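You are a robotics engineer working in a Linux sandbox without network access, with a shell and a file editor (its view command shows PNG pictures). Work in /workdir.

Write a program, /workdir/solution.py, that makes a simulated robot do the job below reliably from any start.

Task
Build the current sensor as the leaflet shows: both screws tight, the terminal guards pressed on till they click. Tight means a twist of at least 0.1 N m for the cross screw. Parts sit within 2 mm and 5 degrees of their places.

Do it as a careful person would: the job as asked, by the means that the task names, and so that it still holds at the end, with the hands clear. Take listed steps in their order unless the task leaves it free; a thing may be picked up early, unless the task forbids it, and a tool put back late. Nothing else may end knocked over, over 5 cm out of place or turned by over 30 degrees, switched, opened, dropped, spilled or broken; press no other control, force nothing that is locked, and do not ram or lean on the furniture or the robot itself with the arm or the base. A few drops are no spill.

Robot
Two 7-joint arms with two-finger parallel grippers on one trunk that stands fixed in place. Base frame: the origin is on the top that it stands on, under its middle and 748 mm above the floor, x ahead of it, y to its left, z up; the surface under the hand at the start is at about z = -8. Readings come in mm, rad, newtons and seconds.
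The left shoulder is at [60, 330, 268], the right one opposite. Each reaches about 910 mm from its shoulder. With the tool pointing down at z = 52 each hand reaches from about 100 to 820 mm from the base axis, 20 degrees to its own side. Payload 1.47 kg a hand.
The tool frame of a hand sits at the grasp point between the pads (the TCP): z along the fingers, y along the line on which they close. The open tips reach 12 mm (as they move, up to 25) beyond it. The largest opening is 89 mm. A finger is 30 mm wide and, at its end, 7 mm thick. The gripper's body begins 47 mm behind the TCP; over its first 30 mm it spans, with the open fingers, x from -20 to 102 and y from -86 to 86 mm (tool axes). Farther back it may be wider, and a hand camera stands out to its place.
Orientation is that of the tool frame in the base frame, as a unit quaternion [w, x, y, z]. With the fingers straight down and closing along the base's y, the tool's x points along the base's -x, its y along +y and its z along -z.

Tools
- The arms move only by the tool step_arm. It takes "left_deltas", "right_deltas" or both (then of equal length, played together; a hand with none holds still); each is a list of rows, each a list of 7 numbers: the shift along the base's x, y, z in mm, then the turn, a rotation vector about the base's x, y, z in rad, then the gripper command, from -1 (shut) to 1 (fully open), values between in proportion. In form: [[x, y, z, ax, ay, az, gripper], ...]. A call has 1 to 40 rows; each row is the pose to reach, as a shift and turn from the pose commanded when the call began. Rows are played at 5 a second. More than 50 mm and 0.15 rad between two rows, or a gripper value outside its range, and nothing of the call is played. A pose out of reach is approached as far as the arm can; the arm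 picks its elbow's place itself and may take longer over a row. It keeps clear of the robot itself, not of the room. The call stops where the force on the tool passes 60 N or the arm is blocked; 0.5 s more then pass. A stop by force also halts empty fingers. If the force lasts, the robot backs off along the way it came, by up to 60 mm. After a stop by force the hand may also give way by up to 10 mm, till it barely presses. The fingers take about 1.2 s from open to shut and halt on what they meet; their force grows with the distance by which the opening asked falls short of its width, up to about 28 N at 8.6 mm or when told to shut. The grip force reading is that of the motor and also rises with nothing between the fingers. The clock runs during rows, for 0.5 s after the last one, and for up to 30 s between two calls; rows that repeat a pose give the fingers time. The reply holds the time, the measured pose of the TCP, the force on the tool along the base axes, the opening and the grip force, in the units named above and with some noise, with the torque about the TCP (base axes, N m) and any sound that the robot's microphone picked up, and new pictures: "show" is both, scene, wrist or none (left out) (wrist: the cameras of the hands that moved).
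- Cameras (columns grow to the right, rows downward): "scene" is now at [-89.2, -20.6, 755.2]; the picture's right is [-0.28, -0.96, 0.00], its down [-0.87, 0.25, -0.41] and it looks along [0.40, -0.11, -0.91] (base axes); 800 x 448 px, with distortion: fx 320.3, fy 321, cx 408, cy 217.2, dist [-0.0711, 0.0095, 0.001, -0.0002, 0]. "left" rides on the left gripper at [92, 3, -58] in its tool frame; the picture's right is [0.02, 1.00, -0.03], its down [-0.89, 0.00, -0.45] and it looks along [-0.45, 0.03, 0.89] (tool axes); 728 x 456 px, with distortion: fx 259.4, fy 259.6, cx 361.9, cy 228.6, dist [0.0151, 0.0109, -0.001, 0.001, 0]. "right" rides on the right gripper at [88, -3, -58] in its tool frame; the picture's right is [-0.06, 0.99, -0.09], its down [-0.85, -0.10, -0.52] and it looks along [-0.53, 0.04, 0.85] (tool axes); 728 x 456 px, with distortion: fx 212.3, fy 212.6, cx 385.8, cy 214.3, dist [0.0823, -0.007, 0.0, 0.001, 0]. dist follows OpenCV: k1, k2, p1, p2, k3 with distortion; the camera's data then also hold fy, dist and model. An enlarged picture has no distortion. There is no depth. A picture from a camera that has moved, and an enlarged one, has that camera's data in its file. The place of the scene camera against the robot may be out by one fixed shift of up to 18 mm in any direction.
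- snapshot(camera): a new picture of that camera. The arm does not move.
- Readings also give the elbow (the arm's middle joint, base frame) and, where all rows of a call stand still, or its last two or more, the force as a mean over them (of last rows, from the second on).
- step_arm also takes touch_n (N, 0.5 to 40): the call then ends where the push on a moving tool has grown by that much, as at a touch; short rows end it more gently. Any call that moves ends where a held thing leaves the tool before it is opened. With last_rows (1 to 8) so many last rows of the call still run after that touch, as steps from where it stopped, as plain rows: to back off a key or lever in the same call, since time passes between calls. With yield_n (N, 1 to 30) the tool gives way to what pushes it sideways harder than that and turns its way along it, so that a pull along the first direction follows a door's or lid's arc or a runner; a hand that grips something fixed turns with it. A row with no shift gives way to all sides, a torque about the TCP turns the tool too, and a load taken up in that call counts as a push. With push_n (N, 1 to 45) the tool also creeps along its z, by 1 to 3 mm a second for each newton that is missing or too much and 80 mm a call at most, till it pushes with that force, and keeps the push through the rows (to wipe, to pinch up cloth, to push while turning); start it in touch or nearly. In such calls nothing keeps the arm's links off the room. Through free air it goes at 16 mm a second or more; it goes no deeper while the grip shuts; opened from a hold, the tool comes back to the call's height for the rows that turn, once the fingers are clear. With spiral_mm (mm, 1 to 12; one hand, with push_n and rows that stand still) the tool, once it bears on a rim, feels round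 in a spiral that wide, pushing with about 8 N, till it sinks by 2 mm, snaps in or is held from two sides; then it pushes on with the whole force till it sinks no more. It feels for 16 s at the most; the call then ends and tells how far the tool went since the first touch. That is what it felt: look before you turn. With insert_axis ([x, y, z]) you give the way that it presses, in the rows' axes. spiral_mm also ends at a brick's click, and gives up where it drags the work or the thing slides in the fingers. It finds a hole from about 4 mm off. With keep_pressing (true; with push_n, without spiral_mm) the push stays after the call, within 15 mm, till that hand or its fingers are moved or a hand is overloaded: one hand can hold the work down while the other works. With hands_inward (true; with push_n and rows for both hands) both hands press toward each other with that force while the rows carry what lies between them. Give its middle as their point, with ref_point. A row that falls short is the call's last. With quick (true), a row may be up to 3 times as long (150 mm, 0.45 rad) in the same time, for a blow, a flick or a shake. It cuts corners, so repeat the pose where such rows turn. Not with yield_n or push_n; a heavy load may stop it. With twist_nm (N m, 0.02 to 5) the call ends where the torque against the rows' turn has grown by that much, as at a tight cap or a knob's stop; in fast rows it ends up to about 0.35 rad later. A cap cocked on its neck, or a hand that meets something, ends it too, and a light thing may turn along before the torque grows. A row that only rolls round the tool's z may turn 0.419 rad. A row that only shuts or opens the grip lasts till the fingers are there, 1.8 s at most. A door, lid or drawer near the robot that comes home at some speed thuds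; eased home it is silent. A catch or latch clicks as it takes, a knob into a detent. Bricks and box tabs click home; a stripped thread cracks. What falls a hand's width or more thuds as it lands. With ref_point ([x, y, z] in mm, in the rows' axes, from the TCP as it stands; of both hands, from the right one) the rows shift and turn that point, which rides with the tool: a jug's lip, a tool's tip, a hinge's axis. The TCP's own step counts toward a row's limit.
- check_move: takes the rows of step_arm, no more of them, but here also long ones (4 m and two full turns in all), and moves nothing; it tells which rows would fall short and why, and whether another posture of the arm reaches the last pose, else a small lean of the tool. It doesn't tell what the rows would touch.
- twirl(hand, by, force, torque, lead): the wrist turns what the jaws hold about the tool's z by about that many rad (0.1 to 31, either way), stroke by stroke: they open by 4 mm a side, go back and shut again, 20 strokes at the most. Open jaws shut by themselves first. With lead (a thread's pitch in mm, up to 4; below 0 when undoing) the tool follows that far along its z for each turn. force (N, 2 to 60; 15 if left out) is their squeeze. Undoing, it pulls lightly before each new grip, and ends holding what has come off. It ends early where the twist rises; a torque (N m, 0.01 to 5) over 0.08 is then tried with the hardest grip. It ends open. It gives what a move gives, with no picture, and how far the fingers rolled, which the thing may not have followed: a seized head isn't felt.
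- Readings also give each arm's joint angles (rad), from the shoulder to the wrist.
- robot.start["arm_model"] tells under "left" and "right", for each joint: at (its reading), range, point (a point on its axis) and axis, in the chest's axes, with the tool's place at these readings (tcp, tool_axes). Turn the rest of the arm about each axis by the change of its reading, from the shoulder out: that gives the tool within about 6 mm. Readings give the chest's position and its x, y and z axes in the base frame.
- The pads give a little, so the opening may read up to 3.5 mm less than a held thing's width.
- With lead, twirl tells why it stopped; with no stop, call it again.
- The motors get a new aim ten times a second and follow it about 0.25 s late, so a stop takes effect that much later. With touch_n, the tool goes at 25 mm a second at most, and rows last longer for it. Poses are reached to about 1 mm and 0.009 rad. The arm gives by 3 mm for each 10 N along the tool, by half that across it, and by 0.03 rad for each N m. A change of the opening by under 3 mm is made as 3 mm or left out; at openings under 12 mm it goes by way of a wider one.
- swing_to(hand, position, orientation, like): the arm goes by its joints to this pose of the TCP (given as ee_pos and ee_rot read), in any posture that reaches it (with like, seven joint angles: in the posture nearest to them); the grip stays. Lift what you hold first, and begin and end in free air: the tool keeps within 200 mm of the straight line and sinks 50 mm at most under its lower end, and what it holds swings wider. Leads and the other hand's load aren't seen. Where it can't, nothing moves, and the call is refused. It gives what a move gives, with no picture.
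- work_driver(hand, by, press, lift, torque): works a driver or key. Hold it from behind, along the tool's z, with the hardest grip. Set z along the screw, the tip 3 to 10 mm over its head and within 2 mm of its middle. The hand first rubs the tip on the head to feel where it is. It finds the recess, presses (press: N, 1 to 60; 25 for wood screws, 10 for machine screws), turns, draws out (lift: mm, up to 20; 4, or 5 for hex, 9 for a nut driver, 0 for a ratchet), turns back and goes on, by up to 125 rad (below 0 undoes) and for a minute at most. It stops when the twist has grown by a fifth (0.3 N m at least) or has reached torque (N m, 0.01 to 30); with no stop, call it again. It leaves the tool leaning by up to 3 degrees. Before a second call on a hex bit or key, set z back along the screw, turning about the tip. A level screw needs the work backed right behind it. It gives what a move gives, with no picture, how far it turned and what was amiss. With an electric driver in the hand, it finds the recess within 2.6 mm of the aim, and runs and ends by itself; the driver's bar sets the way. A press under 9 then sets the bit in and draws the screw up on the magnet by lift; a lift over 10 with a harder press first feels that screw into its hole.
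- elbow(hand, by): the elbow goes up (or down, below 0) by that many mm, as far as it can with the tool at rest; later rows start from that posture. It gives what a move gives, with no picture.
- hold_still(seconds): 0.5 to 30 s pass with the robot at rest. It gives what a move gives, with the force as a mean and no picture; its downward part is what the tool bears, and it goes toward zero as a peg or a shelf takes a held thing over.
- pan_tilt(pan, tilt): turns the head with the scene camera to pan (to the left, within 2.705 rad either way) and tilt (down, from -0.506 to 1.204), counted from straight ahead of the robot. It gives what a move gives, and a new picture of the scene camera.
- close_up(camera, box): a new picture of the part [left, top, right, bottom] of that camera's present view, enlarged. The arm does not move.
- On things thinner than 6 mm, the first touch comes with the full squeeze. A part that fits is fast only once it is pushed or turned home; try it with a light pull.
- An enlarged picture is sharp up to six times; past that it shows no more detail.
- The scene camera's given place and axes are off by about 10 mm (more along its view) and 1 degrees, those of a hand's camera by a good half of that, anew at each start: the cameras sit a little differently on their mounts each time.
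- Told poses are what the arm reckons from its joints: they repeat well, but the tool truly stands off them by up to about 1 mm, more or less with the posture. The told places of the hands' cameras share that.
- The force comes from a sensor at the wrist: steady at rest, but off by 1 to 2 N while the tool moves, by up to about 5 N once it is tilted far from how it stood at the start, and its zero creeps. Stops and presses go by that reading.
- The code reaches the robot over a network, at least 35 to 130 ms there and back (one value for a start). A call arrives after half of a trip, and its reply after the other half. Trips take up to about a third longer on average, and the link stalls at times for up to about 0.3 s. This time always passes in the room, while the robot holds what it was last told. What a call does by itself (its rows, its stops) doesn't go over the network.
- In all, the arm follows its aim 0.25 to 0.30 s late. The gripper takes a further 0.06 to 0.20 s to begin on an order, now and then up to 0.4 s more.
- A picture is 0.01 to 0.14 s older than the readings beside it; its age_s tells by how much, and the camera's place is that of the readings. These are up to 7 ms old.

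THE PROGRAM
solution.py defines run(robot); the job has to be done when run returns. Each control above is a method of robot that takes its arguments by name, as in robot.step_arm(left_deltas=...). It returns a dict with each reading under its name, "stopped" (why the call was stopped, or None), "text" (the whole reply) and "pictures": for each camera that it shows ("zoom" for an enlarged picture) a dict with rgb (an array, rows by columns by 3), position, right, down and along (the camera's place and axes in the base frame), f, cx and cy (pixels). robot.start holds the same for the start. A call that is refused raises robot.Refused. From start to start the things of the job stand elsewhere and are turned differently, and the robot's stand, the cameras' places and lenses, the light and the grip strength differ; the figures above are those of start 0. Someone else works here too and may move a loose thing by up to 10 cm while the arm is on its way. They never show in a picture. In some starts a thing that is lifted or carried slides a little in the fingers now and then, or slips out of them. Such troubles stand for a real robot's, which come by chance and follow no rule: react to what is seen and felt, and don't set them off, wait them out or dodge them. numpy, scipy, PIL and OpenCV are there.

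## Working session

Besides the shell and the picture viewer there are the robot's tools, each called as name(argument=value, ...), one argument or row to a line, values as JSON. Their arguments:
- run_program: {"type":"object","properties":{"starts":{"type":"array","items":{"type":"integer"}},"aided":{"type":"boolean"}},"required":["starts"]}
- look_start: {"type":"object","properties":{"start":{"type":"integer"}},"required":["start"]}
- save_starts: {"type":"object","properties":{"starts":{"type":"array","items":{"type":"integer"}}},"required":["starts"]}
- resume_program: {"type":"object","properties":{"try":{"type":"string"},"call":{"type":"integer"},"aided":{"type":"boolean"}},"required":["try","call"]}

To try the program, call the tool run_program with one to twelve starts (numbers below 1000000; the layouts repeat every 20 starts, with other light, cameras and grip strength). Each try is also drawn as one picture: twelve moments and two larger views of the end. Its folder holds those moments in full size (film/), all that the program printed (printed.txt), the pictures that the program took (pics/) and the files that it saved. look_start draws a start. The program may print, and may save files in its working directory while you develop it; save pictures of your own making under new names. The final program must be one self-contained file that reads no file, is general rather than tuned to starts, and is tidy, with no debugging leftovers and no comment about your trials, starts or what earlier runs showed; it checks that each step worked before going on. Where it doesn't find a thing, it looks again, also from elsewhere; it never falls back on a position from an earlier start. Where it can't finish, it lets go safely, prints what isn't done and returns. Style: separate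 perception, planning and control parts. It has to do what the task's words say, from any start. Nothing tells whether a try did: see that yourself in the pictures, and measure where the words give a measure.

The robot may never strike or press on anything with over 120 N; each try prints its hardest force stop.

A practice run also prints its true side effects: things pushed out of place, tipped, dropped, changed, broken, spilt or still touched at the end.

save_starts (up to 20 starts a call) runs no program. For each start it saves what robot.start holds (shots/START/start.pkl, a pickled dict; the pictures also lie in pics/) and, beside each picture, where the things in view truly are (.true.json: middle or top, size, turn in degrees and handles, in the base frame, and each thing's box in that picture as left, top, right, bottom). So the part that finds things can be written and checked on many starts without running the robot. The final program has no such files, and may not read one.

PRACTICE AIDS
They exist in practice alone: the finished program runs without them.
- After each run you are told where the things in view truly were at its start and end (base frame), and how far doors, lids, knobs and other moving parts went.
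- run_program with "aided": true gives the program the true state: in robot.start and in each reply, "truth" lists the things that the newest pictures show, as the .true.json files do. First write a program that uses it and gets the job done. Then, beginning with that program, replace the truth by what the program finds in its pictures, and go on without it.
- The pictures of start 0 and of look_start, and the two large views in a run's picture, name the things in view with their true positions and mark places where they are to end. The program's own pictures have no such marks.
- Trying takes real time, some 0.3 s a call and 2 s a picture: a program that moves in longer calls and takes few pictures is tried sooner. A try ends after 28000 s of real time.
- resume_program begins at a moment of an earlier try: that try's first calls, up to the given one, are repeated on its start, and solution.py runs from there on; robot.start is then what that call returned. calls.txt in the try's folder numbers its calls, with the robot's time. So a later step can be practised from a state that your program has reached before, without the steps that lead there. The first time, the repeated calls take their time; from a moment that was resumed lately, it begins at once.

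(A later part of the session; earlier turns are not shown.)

```bash
cd /workdir && cat src/66_drive.py src/68_job.py src/65_fit.py
```

```text
# ----------------------------------------------------------------------------------------------
# The job: tightening the screws with the screwdriver
# ----------------------------------------------------------------------------------------------

TWIST = 0.25


def holds_from_behind(arm):
    return arm.load is not None and arm.load.kind is DRIVER and abs(arm.hold.tool[2, 2]) > 0.9


def hand_over(giver):
    """Passes the screwdriver to the other hand: from a hold across it to one from behind, or back."""
    taker, driver, scale = giver.other, giver.load, giver.world.scale
    back = holds_from_behind(giver)
    side = (giver if back else taker).planner.side
    hold = nose_holds(scale)[0] if back else rear_hold(scale, side)
    plan = Plan(taker, driver, hold, hold.width + 18)
    taker.park()
    giver.travel(meeting_pose(side) @ inverse(giver.load_pose))
    taker.grip(plan.opening)
    taker.travel(backed(meeting_pose(side) @ hold.tool, 100))
    for _ in range(3):
        measure_load(giver, [taker.camera])
        shift, spin = difference(driver.pose, meeting_pose(side))
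        if norm(shift) < 6 and norm(spin) < 0.06:
            break
        giver.move(meeting_pose(side) @ inverse(giver.load_pose), touch_n=5)
        driver.pose = giver.pose @ giver.load_pose
    grasp(plan)
    giver.release(18)
    giver.move(backed(giver.pose, 100))
    giver.park()


def watching_pose(helper, point, world):
    """An easy pose from which the helper's camera sees the point from the side, askew to the base; and that side."""
    planner = helper.lone_planner
    yaws = heading(world.base.pose) + np.add.outer(np.arange(4) * QUARTER, (0.55, 1.0)).ravel()
    views = [(helper.view(point, yaw, 1.05, 250), yaw) for yaw in yaws if np.sin(yaw) * planner.side > 0.55]
    return min(views, key=lambda view: planner.effort(view[0], 0) + 99 * (planner.hand_room(view[0])[0] < 15))


def measure_tip(arm, screw, world):
    """Finds tip and screw with both hands' cameras; gives the way from the tip to the head, and the head's height."""
    driver, end = arm.load, arm.load.shape.bounds[0, 2] * EZ
    guess, head = apply(arm.pose @ arm.load_pose, end), apply(screw.pose, HEAD_HEIGHT * EZ)
    pictures = [arm.other.camera.close_up([head, guess + 15 * EZ], 20), arm.camera.close_up([head, guess + 50 * EZ], 16)]
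    tip = find_tip(pictures, guess, arm.pose, world.scale)
    seen, height = find_screw(pictures, screw, world, tip.pose)
    way = apply(seen.pose, HEAD_HEIGHT * world.scale * EZ) - tip.pose[:3, 3]
    keep(pictures, 'tip', fit=seen.pose, kind='screw', more=[('tip', tip.pose)])  # DEV
    log('tip', round(tip.support, 2), (inverse(arm.pose) @ tip.pose)[:3, 3], 'screw', round(seen.support, 2), round(height, 1), 'way', way)  # DEV
    if min(tip.support, seen.support) < 0.35:
        raise Trouble("the tip of the screwdriver is not to be seen at the screw")
    was, now = apply(arm.load_pose, end), apply(inverse(arm.pose), tip.pose[:3, 3])
    swivelled_pose = turn(np.cross(unit(was), unit(now))) @ arm.load_pose
    arm.load_pose = shifted(swivelled_pose, now - apply(swivelled_pose, end))
    screw.pose = seen.pose
    return way, height


def drive(arm, screw, world):
    """Turns a screw with the screwdriver till it is tight."""
    helper = arm.other
    view, yaw = watching_pose(helper, screw.pose[:3, 3], world)

    def above(height):
        T = tool_down((0, 0, 0), yaw - helper.planner.side * QUARTER)
        tip = apply(T @ arm.load_pose, arm.load.shape.bounds[0, 2] * EZ)
        return shifted(T, screw.pose[:3, 3] + (HEAD_HEIGHT + height) * EZ - tip)

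    helper.park()
    arm.travel(above(35), [above(0)])
    arm.rest(1)
    measure_base(arm, world)
    helper.grip(FULL_GAP)
    helper.travel(view)
    for _ in range(6):
        creep(arm, above(0), (20, 14), touch=3.0)
        for _ in range(4):
            arm.rest(1)
            way, _ = measure_tip(arm, screw, world)
            if norm(way[:2]) < 0.9 and -8 < way[2] < -3.5:
                break
            arm.move(above(5.5), touch_n=3)
        wrist = arm.joints[6]
        stopped = arm.rig.call("work_driver", hand=arm.side, by=60, press=10, lift=4, torque=TWIST)["stopped"] or ""
        arm.check_load(stopped)
        arm.shift(5 * EZ)
        if "twist" in stopped or "torque" in stopped:
            arm.rest(1)
            way, height = measure_tip(arm, screw, world)
            screw.tight = norm(way[:2]) < 4 and height < 1.3
        arm.shift(25 * EZ, 12)
        arm.roll_wrist(wrist)
        if screw.tight:
            return
    raise Trouble("a screw does not get tight")


def tighten_screws(rig, world):
    log('===== tighten', 'call', SPY[0].n, 'real', round(time.time() - SPY[0].t0)); save_state(rig, world, SPY[0].n)  # DEV
    slack = [screw for screw in world.fitted(SCREW) if not screw.tight]
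    if slack:
        giver = fetch(rig, world, DRIVER, plan_handing).arm
        hand_over(giver)
        for screw in slack:
            drive(giver.other, screw, world)


def return_driver(rig, world):
    """Makes sure that the screwdriver lies where it was taken from."""
    survey(rig, world)
    driver, home = locate(rig, world, DRIVER)[0], Thing(DRIVER, world.shape(DRIVER), world.homes[DRIVER])
    log('driver off by', driver.centre - home.centre, bearing(driver) - bearing(home))  # DEV
    if norm(driver.centre - home.centre) > 25 or abs(wrap(bearing(driver) - bearing(home))) > 0.25:
        lay_down(fetch(rig, world, DRIVER, plan_returning).arm, world, home.pose)
# ----------------------------------------------------------------------------------------------
# The job as a whole
# ----------------------------------------------------------------------------------------------

def prepare(rig, world):
    """Finds the fixture and calibrates the cameras on it."""
    rig.turn_head(0.0, 1.15)
    world.fixture.pose = world.base.pose = pose((350, 0, world.table + PLATE_THICKNESS), rot(-QUARTER * EZ))
    for arm in sorted(rig.arms, key=lambda a: -abs(a.pose[1, 3])):
        arm.park()
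    T = find_fixture(rig.scene.whole(), world, (100, -550), (700, 550), np.radians(np.arange(-180, 0, 4)), 3)
    if T is None:
        raise Trouble("the fixture is not to be seen")
    world.fixture.pose = world.base.pose = T
    for arm in rig.arms:
        calibrate_hand(arm, world)
        arm.park()
    calibrate_scene(rig.scene, world)
    world.base_home = world.base.pose


def free_hands(rig, world):
    """Lays down whatever the hands hold."""
    for arm in filter(holds_from_behind, rig.arms):
        hand_over(arm)
    for arm in rig.arms:
        if arm.load:
            lay_down(arm, world, world.homes[DRIVER] if arm.load.kind is DRIVER else None)


def persist(step, rig, world, tries=12):
    """Does a step with free hands, and does it anew after trouble."""
    for tries_left in reversed(range(tries)):
        try:
            free_hands(rig, world)
            step(rig, world)
            return
        except Trouble as trouble:
            log('TROUBLE', repr(trouble), [f.name for f in traceback.extract_tb(trouble.__traceback__)][1:], 'call', SPY[0].n)  # DEV
            if isinstance(trouble, Lost) and all(arm.load is not trouble.thing for arm in rig.arms):
                world.forget(trouble.thing)
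            if not tries_left:
                raise


def clear_hands(rig, _):
    for arm in rig.arms:
        arm.park()


def steps():
    """The steps of the job in their order, each with its name."""
    yield "finding the base", prepare
    for stage in STAGES:
        for number in range(stage.kind.count):
            yield f"{stage.kind.name} {number + 1}", functools.partial(fit_part, stage=stage, number=number)
        if stage.kind is SCREW:
            yield "tightening the screws", tighten_screws
            yield "putting the screwdriver back", return_driver
    yield "centring the sensor in the fixture", centre_sensor


def run(robot):
    world = World()
    rig = Rig(robot, world)
    work(rig, world, list(steps()))


def work(rig, world, to_do):
    try:
        while to_do:
            persist(to_do[0][1], rig, world)
            del to_do[0]
        print("The current sensor is built.")
    except Trouble as trouble:
        print(f"Gave up because {trouble}. Not done: {', '.join(name for name, _ in to_do)}.")
    try:
        persist(clear_hands, rig, world)
    except Trouble as trouble:
        print(f"The hands are not clear: {trouble}.")
# ----------------------------------------------------------------------------------------------
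# The job: fitting the parts
# ----------------------------------------------------------------------------------------------

NUDGES = [radius * rot(angle * EZ) @ EX for radius, angles in ((0, (0, 0)), (0.8, (0, 4, 2, 6)), (1.5, (1, 5, 3, 7)))
          for angle in np.multiply(angles, np.pi / 4)]


def is_seated(thing, T, world):
    """Whether a part at pose T is as good as on its seat."""
    seat = apply(world.base.pose @ thing.seat, thing.shape.box)
    gaps = cdist(apply(T, thing.shape.box), seat).min(1)
    upright = quarter_turns(thing, T[2, :3]) == 0
    return upright and norm(apply(T, thing.shape.box).mean(0) - seat.mean(0)) < 2.0 and gaps.max() < 3.5


def insert(arm, seat, stage, world):
    """Lowers the held part onto its seat; if it is stopped short, lifts it, looks again and tries anew."""
    thing, entry = arm.load, stage.entry * world.scale

    def target(nudge=(0, 0, 0)):
        return world.base.pose @ shifted(seat, nudge) @ inverse(arm.load_pose)

    def look():
        if measure_load(arm) < 0.3 or norm(rotvec(arm.load_pose @ arm.hold.tool)) > 0.3:
            raise Trouble(f"the {thing.kind.name} has shifted in the fingers")
        measure_base(arm, world)

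    top = max(apply(t.pose, t.shape.box)[:, 2].max() for t in [world.base, *world.fitted()])
    clear = top + 6 - apply(world.base.pose @ seat, thing.shape.box)[:, 2].min()
    arm.travel(shifted(target(), (clear + 10) * EZ), [target()])
    if thing.kind is not HOOD:
        look()
        creep(arm, target(), (clear, entry + 6))
    for nudge in NUDGES:
        if thing.kind is HOOD:
            arm.travel(shifted(target(-65 * EY), (clear + 10) * EZ))
            look()
            arm.move(shifted(target(), clear * EZ), 20)
        else:
            look()
        met = creep(arm, target(nudge), (entry + 3, entry + 1, entry - 2, -1.5), touch=stage.touch)
        log('crept', met, difference(arm.pose, target())[0])  # DEV
        if arm.pose[2, 3] - target()[2, 3] < 1.5:
            measure_load(arm)
            if abs(arm.pose[2, 3] - target()[2, 3]) < 3 and tilt(thing.pose @ inverse(seat)) * thing.radius < 2.5:
                return
        arm.shift(max(target()[2, 3] + entry + 5 - arm.pose[2, 3], 4) * EZ, 10)
    raise Trouble(f"the {thing.kind.name} does not go in")


def put_in(plan, stage, world):
    """Puts the held part on its seat and lets go."""
    arm, thing, seat = plan.arm, plan.thing, inverse(world.base.pose) @ plan.place
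    insert(arm, seat, stage, world)
    arm.release(3.2 if thing.kind is GUARD else 5)
    thing.seat = seat
    arm.shift(60 * EZ, 12)


def unseat(thing):
    thing.seat, thing.secured = None, False
    return Trouble(f"the {thing.kind.name} does not sit in its place")


def confirm(rig, thing, world):
    """Makes sure that a part has stayed on its seat."""
    arm = hover(rig, thing)
    arm.rest(1)
    measure_base(arm, world)
    picture = arm.camera.close_up(apply(thing.pose, thing.shape.box), 8)
    fit = fit_pose([picture], *thing.screen, (0.5, 0.5, 0.5, 0.02, 0.02, 0.02), 1.5, screens_round(world, thing))
    keep([picture], 'seated', prior=thing.pose, fit=fit.pose, kind=thing.kind.name)  # DEV
    log('seated', round(fit.support, 2), *difference(thing.pose, fit.pose))  # DEV
    if fit.support < 0.55 or not is_seated(thing, fit.pose, world):
        if look_closely(arm, thing, world) < 0.4 or not is_seated(thing, thing.pose, world):
            raise unseat(thing)


def come_over(rig, world, tools, opening):
    """Brings the handier arm over one of these tool poses, given in the base's frame; gives the arm and that pose."""
    arm, tool = easiest(rig.planners, [world.base.pose @ T for T in tools])
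    within_base = inverse(world.base.pose) @ tool
    arm.other.park()
    arm.grip(opening)
    arm.travel(shifted(tool, 40 * EZ), [tool])
    arm.rest(1)
    measure_base(arm, world)
    return arm, world.base.pose @ within_base


def run_down(rig, screw, world):
    """Turns a screw that stands in its hole down with the fingers."""
    seat = pose((*screw.seat[:2, 3], HOOD_TOP * world.scale))
    arm, tool = come_over(rig, world, [seat @ Hold(tool_down(2.8 * EZ, k * np.pi / 4), 20).tool for k in range(8)], 20)
    left, stopped = 36.0, "the fingers met something" if creep(arm, tool, (14, 6, 0), touch=3.0) else None
    while left > 3.5 and not stopped:
        reply = rig.call("twirl", hand=arm.side, by=min(left, 31), force=15, lead=0.25)
        left, stopped = left - max(reply["fingers rolled"], 5), reply["stopped"]
    arm.rest()
    arm.shift(40 * EZ, 12)
    arm.rest(1)
    measure_base(arm, world)
    pictures = pictures_around(arm, screw, 10)
    fit, height = find_standing_screw(pictures, screw, world)
    keep(pictures, 'seated', fit=fit.pose, kind='screw')  # DEV
    log('seated', round(fit.support, 2), round(height, 1), fit.pose[:3, 3] - screw_hole(screw, world))  # DEV
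    if fit.support < 0.4 or norm((fit.pose[:3, 3] - screw_hole(screw, world))[:2]) > 3:
        raise unseat(screw)
    screw.seat = shifted(seat, height * EZ)


def press_home(rig, guard, world):
    """Presses a guard that sits on its studs with the shut fingers, harder and harder, till it clicks."""
    y, top = guard.seat[1, 3], (BAR_TOP + GUARD_HEIGHT) * world.scale
    guard.seat = pose((0, y, BAR_TOP * world.scale), guard.seat[:3, :3])
    for x in (0, -30, 30):
        tools = [Hold(tool_down((x, y + 1.5 * np.sign(y), top), yaw), 0).tool for yaw in (0, np.pi)]
        arm, tool = come_over(rig, world, tools, 0)
        met = creep(arm, tool, (14, 6, -3), touch=3.0)
        height = arm.pose[2, 3] - tool[2, 3]
        log('guard height', met, height)  # DEV
        for force in (14, 24, 34, 45) if met and height < 5 else ():
            if not clicked(rig):
                arm.play([arm.pose] * 12, push_n=force)
        log('guard pressed', rig.heard, arm.pose[2, 3] - tool[2, 3], arm.read('ft_force'))  # DEV
        arm.shift(50 * EZ, 12)
        if clicked(rig):
            return
        if not met or height >= 5:
            break
    raise unseat(guard)


def clicked(rig):
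    return "snap" in rig.heard or "click" in rig.heard


def fit_part(rig, world, stage, number):
    """Brings a part to the stage's seat of this number, unless one sits there, and secures it."""
    seat = stage.seat(number, world.scale)
    if not world.fitted_at(stage.kind, seat):
        log('=====', stage.kind.name, 'call', SPY[0].n, 'real', round(time.time() - SPY[0].t0)); save_state(rig, world, SPY[0].n)  # DEV
        plan = fetch(rig, world, stage.kind, functools.partial(plan_fitting, seat=seat))
        rig.heard = ""
        put_in(plan, stage, world)
    thing = world.fitted_at(stage.kind, seat)
    if not thing.secured:
        {SCREW: run_down, GUARD: press_home}.get(stage.kind, confirm)(rig, thing, world)
        thing.secured = True


def centre_sensor(rig, world):
    """Slides the sensor by its hood back to where the base stood, if the work has moved it in the fixture."""
    width = np.ptp(world.shape(HOOD).bounds[:, 1])
    holds = [Hold(tool_down((0, 0, HOOD_TOP * world.scale - 7), yaw), width) for yaw in (0, np.pi)]
    for _ in range(3):
        arm, tool = come_over(rig, world, [hold.tool for hold in holds], width + 10)
        shift, spin = difference(world.base.pose, world.base_home)
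        log('off centre', shift, spin)  # DEV
        if norm(shift[:2]) < 1.0 and norm(spin) < 0.02:
            return
        if not creep(arm, tool, (14, 4, 0)):
            arm.grip(0)
            arm.move(shifted(world.base_home, -shift[2] * EZ) @ inverse(world.base.pose) @ tool, touch_n=20)
            arm.grip(width + 10)
        arm.shift(40 * EZ, 12)
```

```bash
cd /workdir && cat src/50_control.py src/64_handle.py
```

```text
# ----------------------------------------------------------------------------------------------
# Control: arms and cameras
# ----------------------------------------------------------------------------------------------

class Trouble(Exception):
    """A step did not work."""


class Unreachable(Trouble):
    """The arm found no way to a pose."""


class Lost(Trouble):
    """A thing is not where it was thought to be."""

    def __init__(self, thing, how):
        super().__init__(f"the {thing.kind.name} {how}")
        self.thing = thing


class Rig:
    """The robot with its newest readings."""

    def __init__(self, robot, world):
        self.robot, self.reading = robot, robot.start
        self.random = np.random.default_rng(0)
        self.heard = ""
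        self.arms = [Arm(self, side, world) for side in ("left", "right")]
        self.scene = Camera(self, "scene", robot.start["pictures"]["scene"])

    def call(self, control, **arguments):
        try:
            reply = getattr(self.robot, control)(**arguments)
        except self.robot.Refused as refusal:
            raise Unreachable(f"{control} was refused: {refusal}") from refusal
        if "left_ee_pos" in reply:
            self.reading = reply
        self.heard += str(reply.get("heard", ""))
        return reply

    @property
    def planners(self):
        return {arm: arm.lone_planner for arm in self.arms}

    def turn_head(self, pan, tilt_down):
        self.scene.told = told_pose(self.call("pan_tilt", pan=pan, tilt=tilt_down)["pictures"]["scene"])


def told_pose(data):
    axes = Rotation.from_matrix(np.column_stack([data["right"], data["down"], data["along"]]))
    return pose(data["position"], axes.as_matrix())


class Camera:
    """A camera, fixed or on an arm, and the error of its told pose."""

    def __init__(self, rig, name, data, arm=None):
        self.rig, self.name, self.arm = rig, name, arm
        self.lens = Picture(data, np.eye(4), name)
        self.told = inverse(self.carrier) @ told_pose(data)
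        self.error = np.eye(4)

    @property
    def carrier(self):
        return self.arm.pose if self.arm else np.eye(4)

    @property
    def mount(self):
        return self.told @ self.error

    def picture(self, data):
        picture = Picture(data, told_pose(data) @ self.error, self.name)
        picture.screens = [(hand_shape(round(self.arm.gap)), self.arm.pose)] if self.arm else []
        picture.balls = np.vstack([arm.body[:9 if arm is self.arm else None] for arm in self.rig.arms])
        return picture

    def whole(self):
        return self.picture(self.rig.call("snapshot", camera=self.name)["pictures"][self.name])

    def part(self, middle, zoom):
        """An enlarged picture round a pixel of the whole view."""
        half = self.lens.size / 2 / np.clip(zoom, 1, 6)
        middle = np.clip(middle, half, self.lens.size - half)
        box = np.round([*(middle - half), *(middle + half)]).astype(int).tolist()
        return self.picture(self.rig.call("close_up", camera=self.name, box=box)["pictures"]["zoom"])

    def close_up(self, points, margin=0.0):
        """An enlarged picture of these points and of so many mm round them."""
        local = apply(inverse(self.carrier @ self.mount), np.atleast_2d(points))
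        pixels = self.lens.pixels(local[:, None] + margin * np.array([EX, -EX, EY, -EY])).reshape(-1, 2)
        pixels = np.clip(pixels, 0, self.lens.size)
        low, high = pixels.min(0), pixels.max(0)
        return self.part((low + high) / 2, (self.lens.size / (high - low + 1)).min())

    def mosaic(self, points, zoom):
        """One large picture of the area that these points cover, pieced together from enlarged ones."""
        pixels = self.lens.pixels(apply(inverse(self.carrier @ self.mount), points))
        pixels = pixels[self.lens.contains(pixels)]
        tile, low, high = self.lens.size / zoom, pixels.min(0), pixels.max(0)
        counts = np.ceil((high - low + 1) / (0.85 * tile))
        cell = (high - low + 1) / counts
        tiles = [self.part(low + (index + 0.5) * cell, zoom) for index in np.unique((pixels - low) // cell, axis=0)]
        return pieced(tiles, self.whole())


class Arm:
    """One arm with its gripper, its camera and what it holds."""

    def __init__(self, rig, side, world):
        self.rig, self.side, self.world = rig, side, world
        self.camera = Camera(rig, side, rig.reading["pictures"][side], self)
        self._planner = Planner(Chain(rig.reading, side), world)
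        self.opening = FULL_GAP
        self.load = self.load_pose = self.hold = None

    def read(self, name):
        return np.array(self.rig.reading[f"{self.side}_{name}"], float)

    @property
    def pose(self):
        return pose(self.read("ee_pos"), Rotation.from_quat(self.read("ee_rot"), scalar_first=True).as_matrix())

    @property
    def joints(self):
        return self.read("joint angles")

    @property
    def gap(self):
        return float(self.read("finger_gap"))

    @property
    def other(self):
        return next(arm for arm in self.rig.arms if arm is not self)

    @property
    def body(self):
        """The arm and its load as balls."""
        balls = self._planner.body(self.joints)
        if self.load:
            centres = apply(self.pose @ self.load_pose, np.linspace(*self.load.shape.bounds, 6))
            balls = np.vstack([balls, np.column_stack([centres, np.full(6, 30)])])
        return balls

    @property
    def planner(self):
        """The arm's planner for the present opening and load and for where the other arm is."""
        planner = self._planner.holding(self.gap, self.load, self.load_pose)
        planner.other = self.other.body
        return planner

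    @property
    def lone_planner(self):
        """The arm's planner for when the other arm is parked."""
        planner, other = self.planner, self.other._planner
        planner.other = other.body(other.home_posture) + (0, 0, 0, 15)
        return planner

    def rows(self, poses, start):
        """The rows for these poses, in the whole steps in which the arm moves."""
        rows, spin = [], np.zeros(3)
        for T in poses:
            shift, short = difference(start, T)
            shift, short = shift.round(), short * (np.abs(short) > 0.0055)
            spin = min((short + k * 2 * np.pi * unit(short) for k in (0, -1, 1)), key=lambda v, last=spin: norm(v - last))
            rows.append([*shift.tolist(), *spin.tolist(), float(np.clip(2 * self.opening / FULL_GAP - 1, -1, 1))])
        return {f"{self.side}_deltas": rows}

    def play(self, poses, **options):
        """Moves through the poses, one row each; tells why it stopped early, or None."""
        start = self.pose
        for k in range(0, len(poses), 40):
            chunk = poses[k:k + 40]
            stopped = self.rig.call("step_arm", **self.rows(chunk, start), **options)["stopped"]
            self.check_load(stopped)
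            if stopped:
                return stopped
            start = chunk[-1]
        return None

    def check_load(self, stopped):
        if self.load and (self.gap < 1.5 or "left the tool" in (stopped or "")):
            thing, self.load = self.load, None
            thing.pose = self.pose @ self.load_pose
            raise Lost(thing, "has slipped out of the fingers")

    def move(self, target, step=30.0, **options):
        return self.play(blend(self.pose, target, step), **options)

    def shift(self, shift, step=30.0, **options):
        return self.move(shifted(self.pose, shift), step, **options)

    def rest(self, rows=2):
        self.play([self.pose] * rows)

    def grip(self, opening):
        if opening != self.opening:
            self.opening = opening
            self.rest()

    def roll_wrist(self, angle):
        """Turns the last joint to this angle."""
        here, axes = self.pose, self._planner.chain.forward(self.joints)[2]
        spin = (angle - self.joints[6]) * np.sign(axes[0, 6] @ here[:3, 2])
        self.play([here @ turn(part * EZ) for part in np.linspace(0, spin, int(abs(spin) / 0.14) + 2)[1:]])

    def release(self, spare):
        """Lets go of the load, with the fingers that much wider."""
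        thing, self.load = self.load, None
        thing.pose = self.pose @ self.load_pose
        self.grip(max(self.hold.width + spare, 13))

    def reaches(self, poses):
        """Whether the robot itself finds all these poses in reach."""
        thinned = poses[::-1][::len(poses) // 40 + 1][::-1]
        try:
            return "fall short" not in self.rig.call("check_move", **self.rows(thinned, self.pose))["text"]
        except Unreachable:
            return False

    def ways(self, target, ahead):
        """The ways to the target that the arm can go from its posture, each with its strain from there on; best first."""
        planner = self.planner
        paths = [(planner.follow(self.joints, way + ahead), way) for way in planner.routes(self.pose, target)]
        return sorted(((planner.strain(path[len(way) - 1:]).max(), way) for path, way in paths if path is not None),
                      key=lambda option: option[0] + 0.05 * len(option[1]))

    def travel(self, target, onward=()):
        """Goes through free air to the target, in a posture that also reaches the onward poses."""
        planner = self.planner
        ahead = [T for a, b in zip([target, *onward], onward) for T in blend(a, b, 50, 0.25)]
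        postures, strains = planner.postures([target, *ahead])
        bearable = np.inf if self.load else min(strains, default=np.inf) + 1.5
        for strain, way in self.ways(target, ahead):
            if strain < bearable + 3 * (len(way) < 8) and self.reaches(way + ahead):
                return self.pass_through(way)
        for posture in postures[np.argsort(strains + 0.2 * np.abs(postures - self.joints).sum(1))][:3]:
            try:
                self.swing_above(target, posture)
            except Unreachable:
                continue
            way = blend(self.pose, target)
            if self.reaches(way + ahead):
                return self.pass_through(way)
        planner.setbacks.append((planner.HOPELESS, [*onward, target][0]))
        raise Unreachable(f"the {self.side} arm finds no way to {target[:3, 3].round()}")

    def pass_through(self, way):
        """Plays a planned way; a load is carried gently."""
        if self.load:
            way = [T for a, b in zip([self.pose, *way], way) for T in blend(a, b, 24, 0.146)]
        stopped = self.play(way)
        shift, spin = difference(self.pose, way[-1])
        if stopped or norm(shift) > 6 or norm(spin) > 0.05:
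            self._planner.setbacks.append((3, way[-1]))
            raise Unreachable(f"the {self.side} arm did not get through: {stopped}")

    def airy(self, T, posture):
        """The way up from a pose to where the hand has room to swing, and the posture there."""
        planner, way = self.planner, [T]
        while planner.hand_room(way[-1])[0] < 70 and len(way) < 8 and way[-1][2, 3] < 400:
            path = planner.follow(posture, [shifted(way[-1], 25 * EZ)])
            if path is None or np.diff(planner.hand_room([way[-1], shifted(way[-1], 25 * EZ)]))[0] < -1:
                break
            way, posture = way + [shifted(way[-1], 25 * EZ)], path[0]
        return way, posture

    def swing_above(self, target, posture):
        """Changes the posture by the joints and ends above the target."""
        way, _ = self.airy(self.pose, self.joints)
        if len(way) > 1:
            self.pass_through(way[1:])
        stations = self.planner.swings(self.joints, self.airy(target, posture)[1], self.rig.random)
        if stations is None:
            raise Unreachable(f"the {self.side} arm has no room to change its posture")
        for q in stations:
            self.swing(q)

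    def swing(self, posture):
        """Goes to a posture by the joints; where that is refused, leads the tool along the same way."""
        count = int(np.abs(posture - self.joints).max() / 0.1) + 2
        way = self._planner.chain.forward(np.linspace(self.joints, posture, count))[0]
        quaternion = Rotation.from_matrix(way[-1, :3, :3]).as_quat(scalar_first=True)
        try:
            stopped = self.rig.call("swing_to", hand=self.side, position=way[-1, :3, 3].tolist(),
                                    orientation=quaternion.tolist(), like=posture.tolist())["stopped"]
        except Unreachable:
            way = [T for a, b in zip([self.pose, *way[1:]], way[1:]) for T in blend(a, b)]
            if not self.reaches(way):
                raise
            stopped = self.play(way)
            log('swing by rows', posture, self.joints)  # DEV
        self.check_load(stopped)
        if stopped:
            raise Trouble(f"the {self.side} arm was stopped: {stopped}")

    def park(self):
        """Takes the arm up and aside, out of the other's way and out of the scene camera's view."""
        home = self._planner.home
        if norm(self.pose[:2, 3] - home[:2, 3]) > 10 or self.pose[2, 3] < home[2, 3] - 10:
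            try:
                self.swing_above(home, self._planner.home_posture)
            except Unreachable:
                self.travel(home)

    def view(self, point, yaw, slant, distance):
        """The tool pose from which the camera looks at the point: from the side yaw, slant off the vertical."""
        mount = self.camera.mount
        T = tool_down((0, 0, 0), yaw, np.arctan2(-mount[0, 2], mount[2, 2]) - slant)
        return shifted(T, point + distance * rot(EZ * yaw) @ rot(EY * slant) @ EZ - T[:3, :3] @ mount[:3, 3])
# ----------------------------------------------------------------------------------------------
# The job: finding, taking and laying down
# ----------------------------------------------------------------------------------------------

def survey(rig, world):
    """Finds the loose things with the scene camera; those that it can't see stay as they were."""
    for arm in sorted(rig.arms, key=lambda a: -a.pose[2, 3]):
        arm.park()
    grid = np.array(box_corners(np.arange(-60, 700, 20), np.arange(-640, 641, 20), [0]))
    view = PlanView(rig.scene.mosaic(grid, 4.5), (-80, -660), (700, 660), world.table + 7, 2.0)
    keep([view.picture], 'survey')  # DEV
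    world.backdrop = find_backdrop(view, world)
    found = recognise(view, world, [kind for kind in KINDS if len(world.fitted(kind)) < kind.count])
    world.things = [t for t in world.things if world.on_fixture(t.centre) or not in_sight(view.picture, t.centre)]
    world.take_note(found)
    world.surveyed = True
    log('survey', *[f'\n   {t.kind.name} {t.trust:.2f} {t.centre.round()} {np.degrees(tilt(t.pose)):.0f}' for t in world.things[2:] if t.seat is None])  # DEV


def search(rig, world, kind):
    """Looks for a thing with the hands' cameras, from one place after the other."""
    for (x, y), arm in itertools.product(((150, 480), (120, 120), (450, 450), (420, 130)), rig.arms):
        middle = np.array([x, y * arm.planner.side, world.table])
        try:
            arm.other.park()
            arm.grip(FULL_GAP)
            arm.travel(arm.view(middle, 0.0, 0.4 if x < 300 else 0.0, 360))
        except Unreachable:
            continue
        arm.rest(1)
        grid = middle + box_corners(*[np.arange(-180, 181, 20)] * 2, [0])
        view = PlanView(arm.camera.mosaic(grid, 4.0), middle[:2] - 200, middle[:2] + 200, world.table + 7, 2.0)
        keep([view.picture], 'search')  # DEV
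        view.blank(*[t for t in world.things if t.trust > SURE])
        found = recognise(view, world, [kind])
        log('search', middle, [(t.centre.round(), round(t.trust, 2)) for t in found])  # DEV
        world.take_note([t for t in found if t.trust > 0.45])
        if world.loose(kind):
            return


def search_sensor(rig, world, kind, poses):
    """Looks for a thing that may have fallen on the sensor, round one of these poses after the other."""
    for T in poses:
        thing = Thing(kind, world.shape(kind), T)
        thing.pose = shifted(T, (world.base.centre - thing.centre) * EZ)
        if look_closely(hover(rig, thing), thing, world, 40) > 0.62:
            world.take_note([thing])
            return


def locate(rig, world, kind):
    """The loose things of a kind; if none is known, they are looked for."""
    if not world.surveyed:
        survey(rig, world)
    while world.strays:
        stray = world.strays.pop()
        if sum(t.kind is stray.kind and t.trust > SURE for t in world.things) < stray.kind.count:
            search_sensor(rig, world, stray.kind, [stray.pose])
    if not world.loose(kind):
        search(rig, world, kind)
    if not world.loose(kind):
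        search_sensor(rig, world, kind, [world.base.pose @ pose(place) for place in box_corners((0, -70, 70), (-35, 35), [0])])
    if not world.loose(kind):
        world.surveyed, world.empty_spots = False, []
        raise Trouble(f"no {kind.name} is to be seen")
    return world.loose(kind)


def hover(rig, thing):
    """Brings a hand's camera over a thing, unless one is there; gives that arm."""
    for arm in rig.arms:
        if norm((arm.pose[:3, 3] - thing.centre)[:2]) < thing.radius + 15 and arm.pose[2, 2] < -0.8:
            return arm
    views = [(planner.effort(T, 0) + rig.random.uniform(0, 1), arm, T) for arm, planner in rig.planners.items()
             for T in (arm.view(thing.centre, yaw, 0.45, 160 + thing.radius) for yaw in np.arange(8) * np.pi / 4)
             if planner.hand_room(T)[0] > 15]
    if not views:
        raise Unreachable(f"no camera gets near the {thing.kind.name}")
    _, arm, T = min(views, key=first)
    arm.other.park()
    arm.travel(T)
    return arm


def pictures_around(arm, thing, margin):
    """Close-ups of a thing from where the hand is and from two places beside that."""
    here, box = arm.pose, apply(thing.pose, thing.shape.box)
    pictures, side = [arm.camera.close_up(box, margin)], unit(here[:3, 1] * (1, 1, 0))
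    for way in (side, -side, np.cross(side, EZ), np.cross(EZ, side)):
        planner, poses = arm.planner, blend(arm.pose, shifted(here, 45 * way + 5 * EZ), 46)
        if len(pictures) < 3 and planner.hand_room(poses).min() > 12 and planner.follow(arm.joints, poses) is not None:
            arm.play(poses)
            arm.rest(1)
            pictures.append(arm.camera.close_up(box, margin))
    return pictures


def measure_base(arm, world):
    picture = arm.camera.close_up(apply(world.base.pose, world.base.shape.box), 6)
    fit = find_base_again(picture, world)
    keep([picture], 'base', tool=arm.pose, prior=world.base.pose, fit=fit.pose)  # DEV
    log('base', round(fit.support, 2), difference(world.base.pose, fit.pose)[0], round(1e3 * difference(world.base.pose, fit.pose)[1][2]))  # DEV
    if fit.support > 0.4:
        world.move_base(pose(fit.pose[:3, 3], rot(heading(fit.pose) * EZ)))


def look_closely(arm, thing, world, reach=15):
    """Measures a resting thing and its neighbours; gives the share of its edges that the pictures confirm."""
    arm.rest(1)
    if world.on_fixture(thing.centre):
        measure_base(arm, world)
    neighbours = world.near(thing.centre, thing.radius + 45, [thing, world.fixture, world.base, *world.fitted()])
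    wide = arm.camera.close_up(apply(thing.pose, thing.shape.box), 55) if neighbours else None
    for other in neighbours:
        if share_in_view(wide, other) > 0.4:
            fit = find_again(wide, other, 7)
            log('neighbour', other.kind.name, round(fit.support, 2), difference(other.pose, fit.pose)[0])  # DEV
            other.pose = unrolled(other.kind, fit.pose) if fit.support > 0.45 else other.pose
    pictures = pictures_around(arm, thing, reach + 5)
    fit = find_resting(pictures, thing, world, reach)
    log('look', thing.kind.name, round(fit.support, 2), fit.pose[:3, 3], difference(thing.pose, fit.pose)[0], round(np.degrees(tilt(fit.pose))), 'views', len(pictures))  # DEV
    keep(pictures, 'look', fit=fit.pose, kind=thing.kind.name, prior=thing.pose, reach=reach, world=world_state(world))  # DEV
    if fit.support > 0.45:
        thing.pose, thing.trust = fit.pose, fit.support
    return fit.support


def make_sure_of(arm, thing, world):
    if look_closely(arm, thing, world) <= 0.45:
        world.empty_spots.append((thing.kind, thing.centre))
        raise Lost(thing, "is not where it seemed to be")


def creep(arm, target, heights, direction=EZ, touch=5.0):
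    """Nears the target in stages, making up for the arm's lag at each; tells whether it met something."""
    return any(arm.move(shifted(target, height * direction), touch_n=touch) for height in heights)


def take(plan, world, planning):
    """Picks a thing up; gives the plan as it stands after a close look, or None if there is none then."""
    arm, thing = plan.arm, plan.thing
    arm.other.park()
    arm.grip(plan.opening)
    arm.travel(backed(plan.tool, min(standoff(world, plan.tool, plan.opening, thing), 50 + thing.radius)), plan.way)
    make_sure_of(arm, thing, world)
    plan = None if burdens(world, thing) else planning({arm: arm.planner}, world, thing)
    if plan is None:
        return None
    log('plan', arm.side, round(plan.cost, 1), 'hold', plan.hold.tool[:3, 3], plan.hold.tool[:3, 2], 'open', round(plan.opening - plan.hold.width), 'to', plan.place[:3, 3], plan.place[2, :3], len(plan.way))  # DEV
    arm.grip(plan.opening)
    arm.travel(backed(plan.tool, 35), plan.way)
    arm.rest(1)
    picture = arm.camera.close_up(apply(thing.pose, thing.shape.box), 6)
    fit = fit_pose([picture], *thing.screen, (1, 1, 0, 0, 0, 0.02), 1.5, screens_round(world, thing))
    keep([picture], 'near', fit=fit.pose, kind=thing.kind.name)  # DEV
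    log('check', round(fit.support, 2), difference(thing.pose, fit.pose)[0])  # DEV
    if fit.support < 0.6 * thing.trust:
        raise Lost(thing, "has been moved")
    thing.pose = fit.pose
    world.homes.setdefault(thing.kind, thing.pose)
    grasp(plan)
    arm.move(backed(arm.pose, LIFT), 10)
    return plan


def grasp(plan):
    """Brings the open fingers round the thing and shuts them."""
    arm, thing = plan.arm, plan.thing
    creep(arm, plan.tool, (16, 6, 2, 0), -plan.tool[:3, 2])
    log('at grasp', difference(arm.pose, plan.tool)[0])  # DEV
    if norm(difference(arm.pose, plan.tool)[0]) < 2.5:
        arm.grip(0)
    if not max(plan.hold.width - 3.5, 1.5) < arm.gap < plan.hold.width + 2.5:
        arm.planner.setbacks.append((3, plan.tool))
        arm.grip(plan.opening)
        arm.move(backed(arm.pose, 40))
        raise Lost(thing, "did not come between the fingers")
    arm.load, arm.hold, arm.load_pose = thing, plan.hold, squeezed(inverse(arm.pose) @ thing.pose, plan.hold)


def squeezed(T, hold):
    """The pose in the tool frame that a thing takes when the pads have centred it and turned it square."""
    grip = T @ hold.tool
    square = rot(np.cross(grip[:3, 1], EY)) @ grip[:3, :3]
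    return pose(grip[:3, 3] * (1, 0, 1), square) @ inverse(hold.tool)


def measure_load(arm, cameras=()):
    """Finds how the load sits between the fingers now; gives the share of its edges that the pictures confirm."""
    arm.rest(1)
    thing = arm.load
    thing.pose = arm.pose @ arm.load_pose
    pictures = [camera.close_up(apply(thing.pose, thing.shape.box), 8) for camera in (arm.camera, *cameras)]
    fit = find_in_hand(pictures, thing, arm.pose)
    keep(pictures, 'held', tool=arm.pose, prior=thing.pose, fit=fit.pose, kind=thing.kind.name)  # DEV
    log('held', round(fit.support, 2), difference(arm.load_pose, inverse(arm.pose) @ fit.pose)[0], (1e3 * difference(arm.load_pose, inverse(arm.pose) @ fit.pose)[1]).round(), 'at', (inverse(arm.pose) @ fit.pose)[:3, 3])  # DEV
    if fit.support > 0.4:
        thing.pose, arm.load_pose = fit.pose, inverse(arm.pose) @ fit.pose
    return fit.support


def set_down(arm, tool):
    """Lowers the load toward this tool pose till it bears on something, and lets go."""
    creep(arm, tool, (14, 4, -4), touch=3.0)
    log('laid down', arm.load.kind.name, tool[:3, 3], difference(arm.pose, tool)[0])  # DEV
    thing = arm.load
    arm.release(10)
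    arm.move(shifted(backed(arm.pose, 35), 10 * EZ), 15)
    thing.pose = levelled(thing.kind, thing.shape, thing.pose, arm.world.table)


def lay_down(arm, world, place=None):
    """Lays the load on the table, at the given pose or else on a free patch."""
    arm.other.park()
    arm.load.pose = arm.pose @ arm.load_pose
    places = [T for _, T in sorted(free_places(world, arm.load, arm.hold), key=first)]
    tools = [T @ arm.hold.tool for T in [place, *places] if T is not None]
    tools = [T for T in tools if arm.planner.effort(T, LIFT) < np.inf]
    if not tools:
        raise Unreachable(f"there is no place for the {arm.load.kind.name}")
    tool = next((T for T in tools if arm.ways(shifted(T, LIFT * EZ), [T])), tools[0])
    arm.travel(shifted(tool, LIFT * EZ), [tool])
    set_down(arm, tool)


def make_way(rig, world, things):
    """Lays one of the things, or a part that lies on or next to it, on a free patch of the table."""
    movable = [t for stage in STAGES for t in world.loose(stage.kind)] + things
    on_top = [t for thing in things for t in burdens(world, thing)]
    nearby = [t for thing in things for t in sorted(world.near(thing.centre, thing.radius + 15, things),
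                                                    key=lambda t, thing=thing: norm(t.centre - thing.centre) - t.radius)]
    for thing in on_top + things + nearby:
        plan = plan_moving(rig.planners, world, thing) if thing in movable and not burdens(world, thing) else None
        log('make way', thing.kind and thing.kind.name, thing.centre, plan and plan.cost)  # DEV
        if plan:
            if plan := take(plan, world, plan_moving):
                lay_down(plan.arm, world, plan.place)
            return
    make_sure_of(hover(rig, things[0]), things[0], world)


def fetch(rig, world, kind, planning):
    """Takes a thing of this kind in hand, first one that lies on the sensor; gives the plan that was followed."""
    for _ in range(6):
        things = locate(rig, world, kind)
        things = [t for t in things if world.on_fixture(t.centre)] or things
        plans = [planning(rig.planners, world, thing) for thing in things if not burdens(world, thing)]
        log('plans', [p and (p.arm.side, round(float(p.cost), 1), p.thing.centre.round().tolist()) for p in plans], 'cpu', round(time.process_time()))  # DEV
        plan = cheapest(p for p in plans if p and p.thing.trust > SURE) or cheapest(plans)
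        if plan is None:
            make_way(rig, world, things)
        elif plan := take(plan, world, planning):
            return plan
    world.empty_spots.append((kind, things[0].centre))
    raise Lost(things[0], "lies where no hand gets at it")
```

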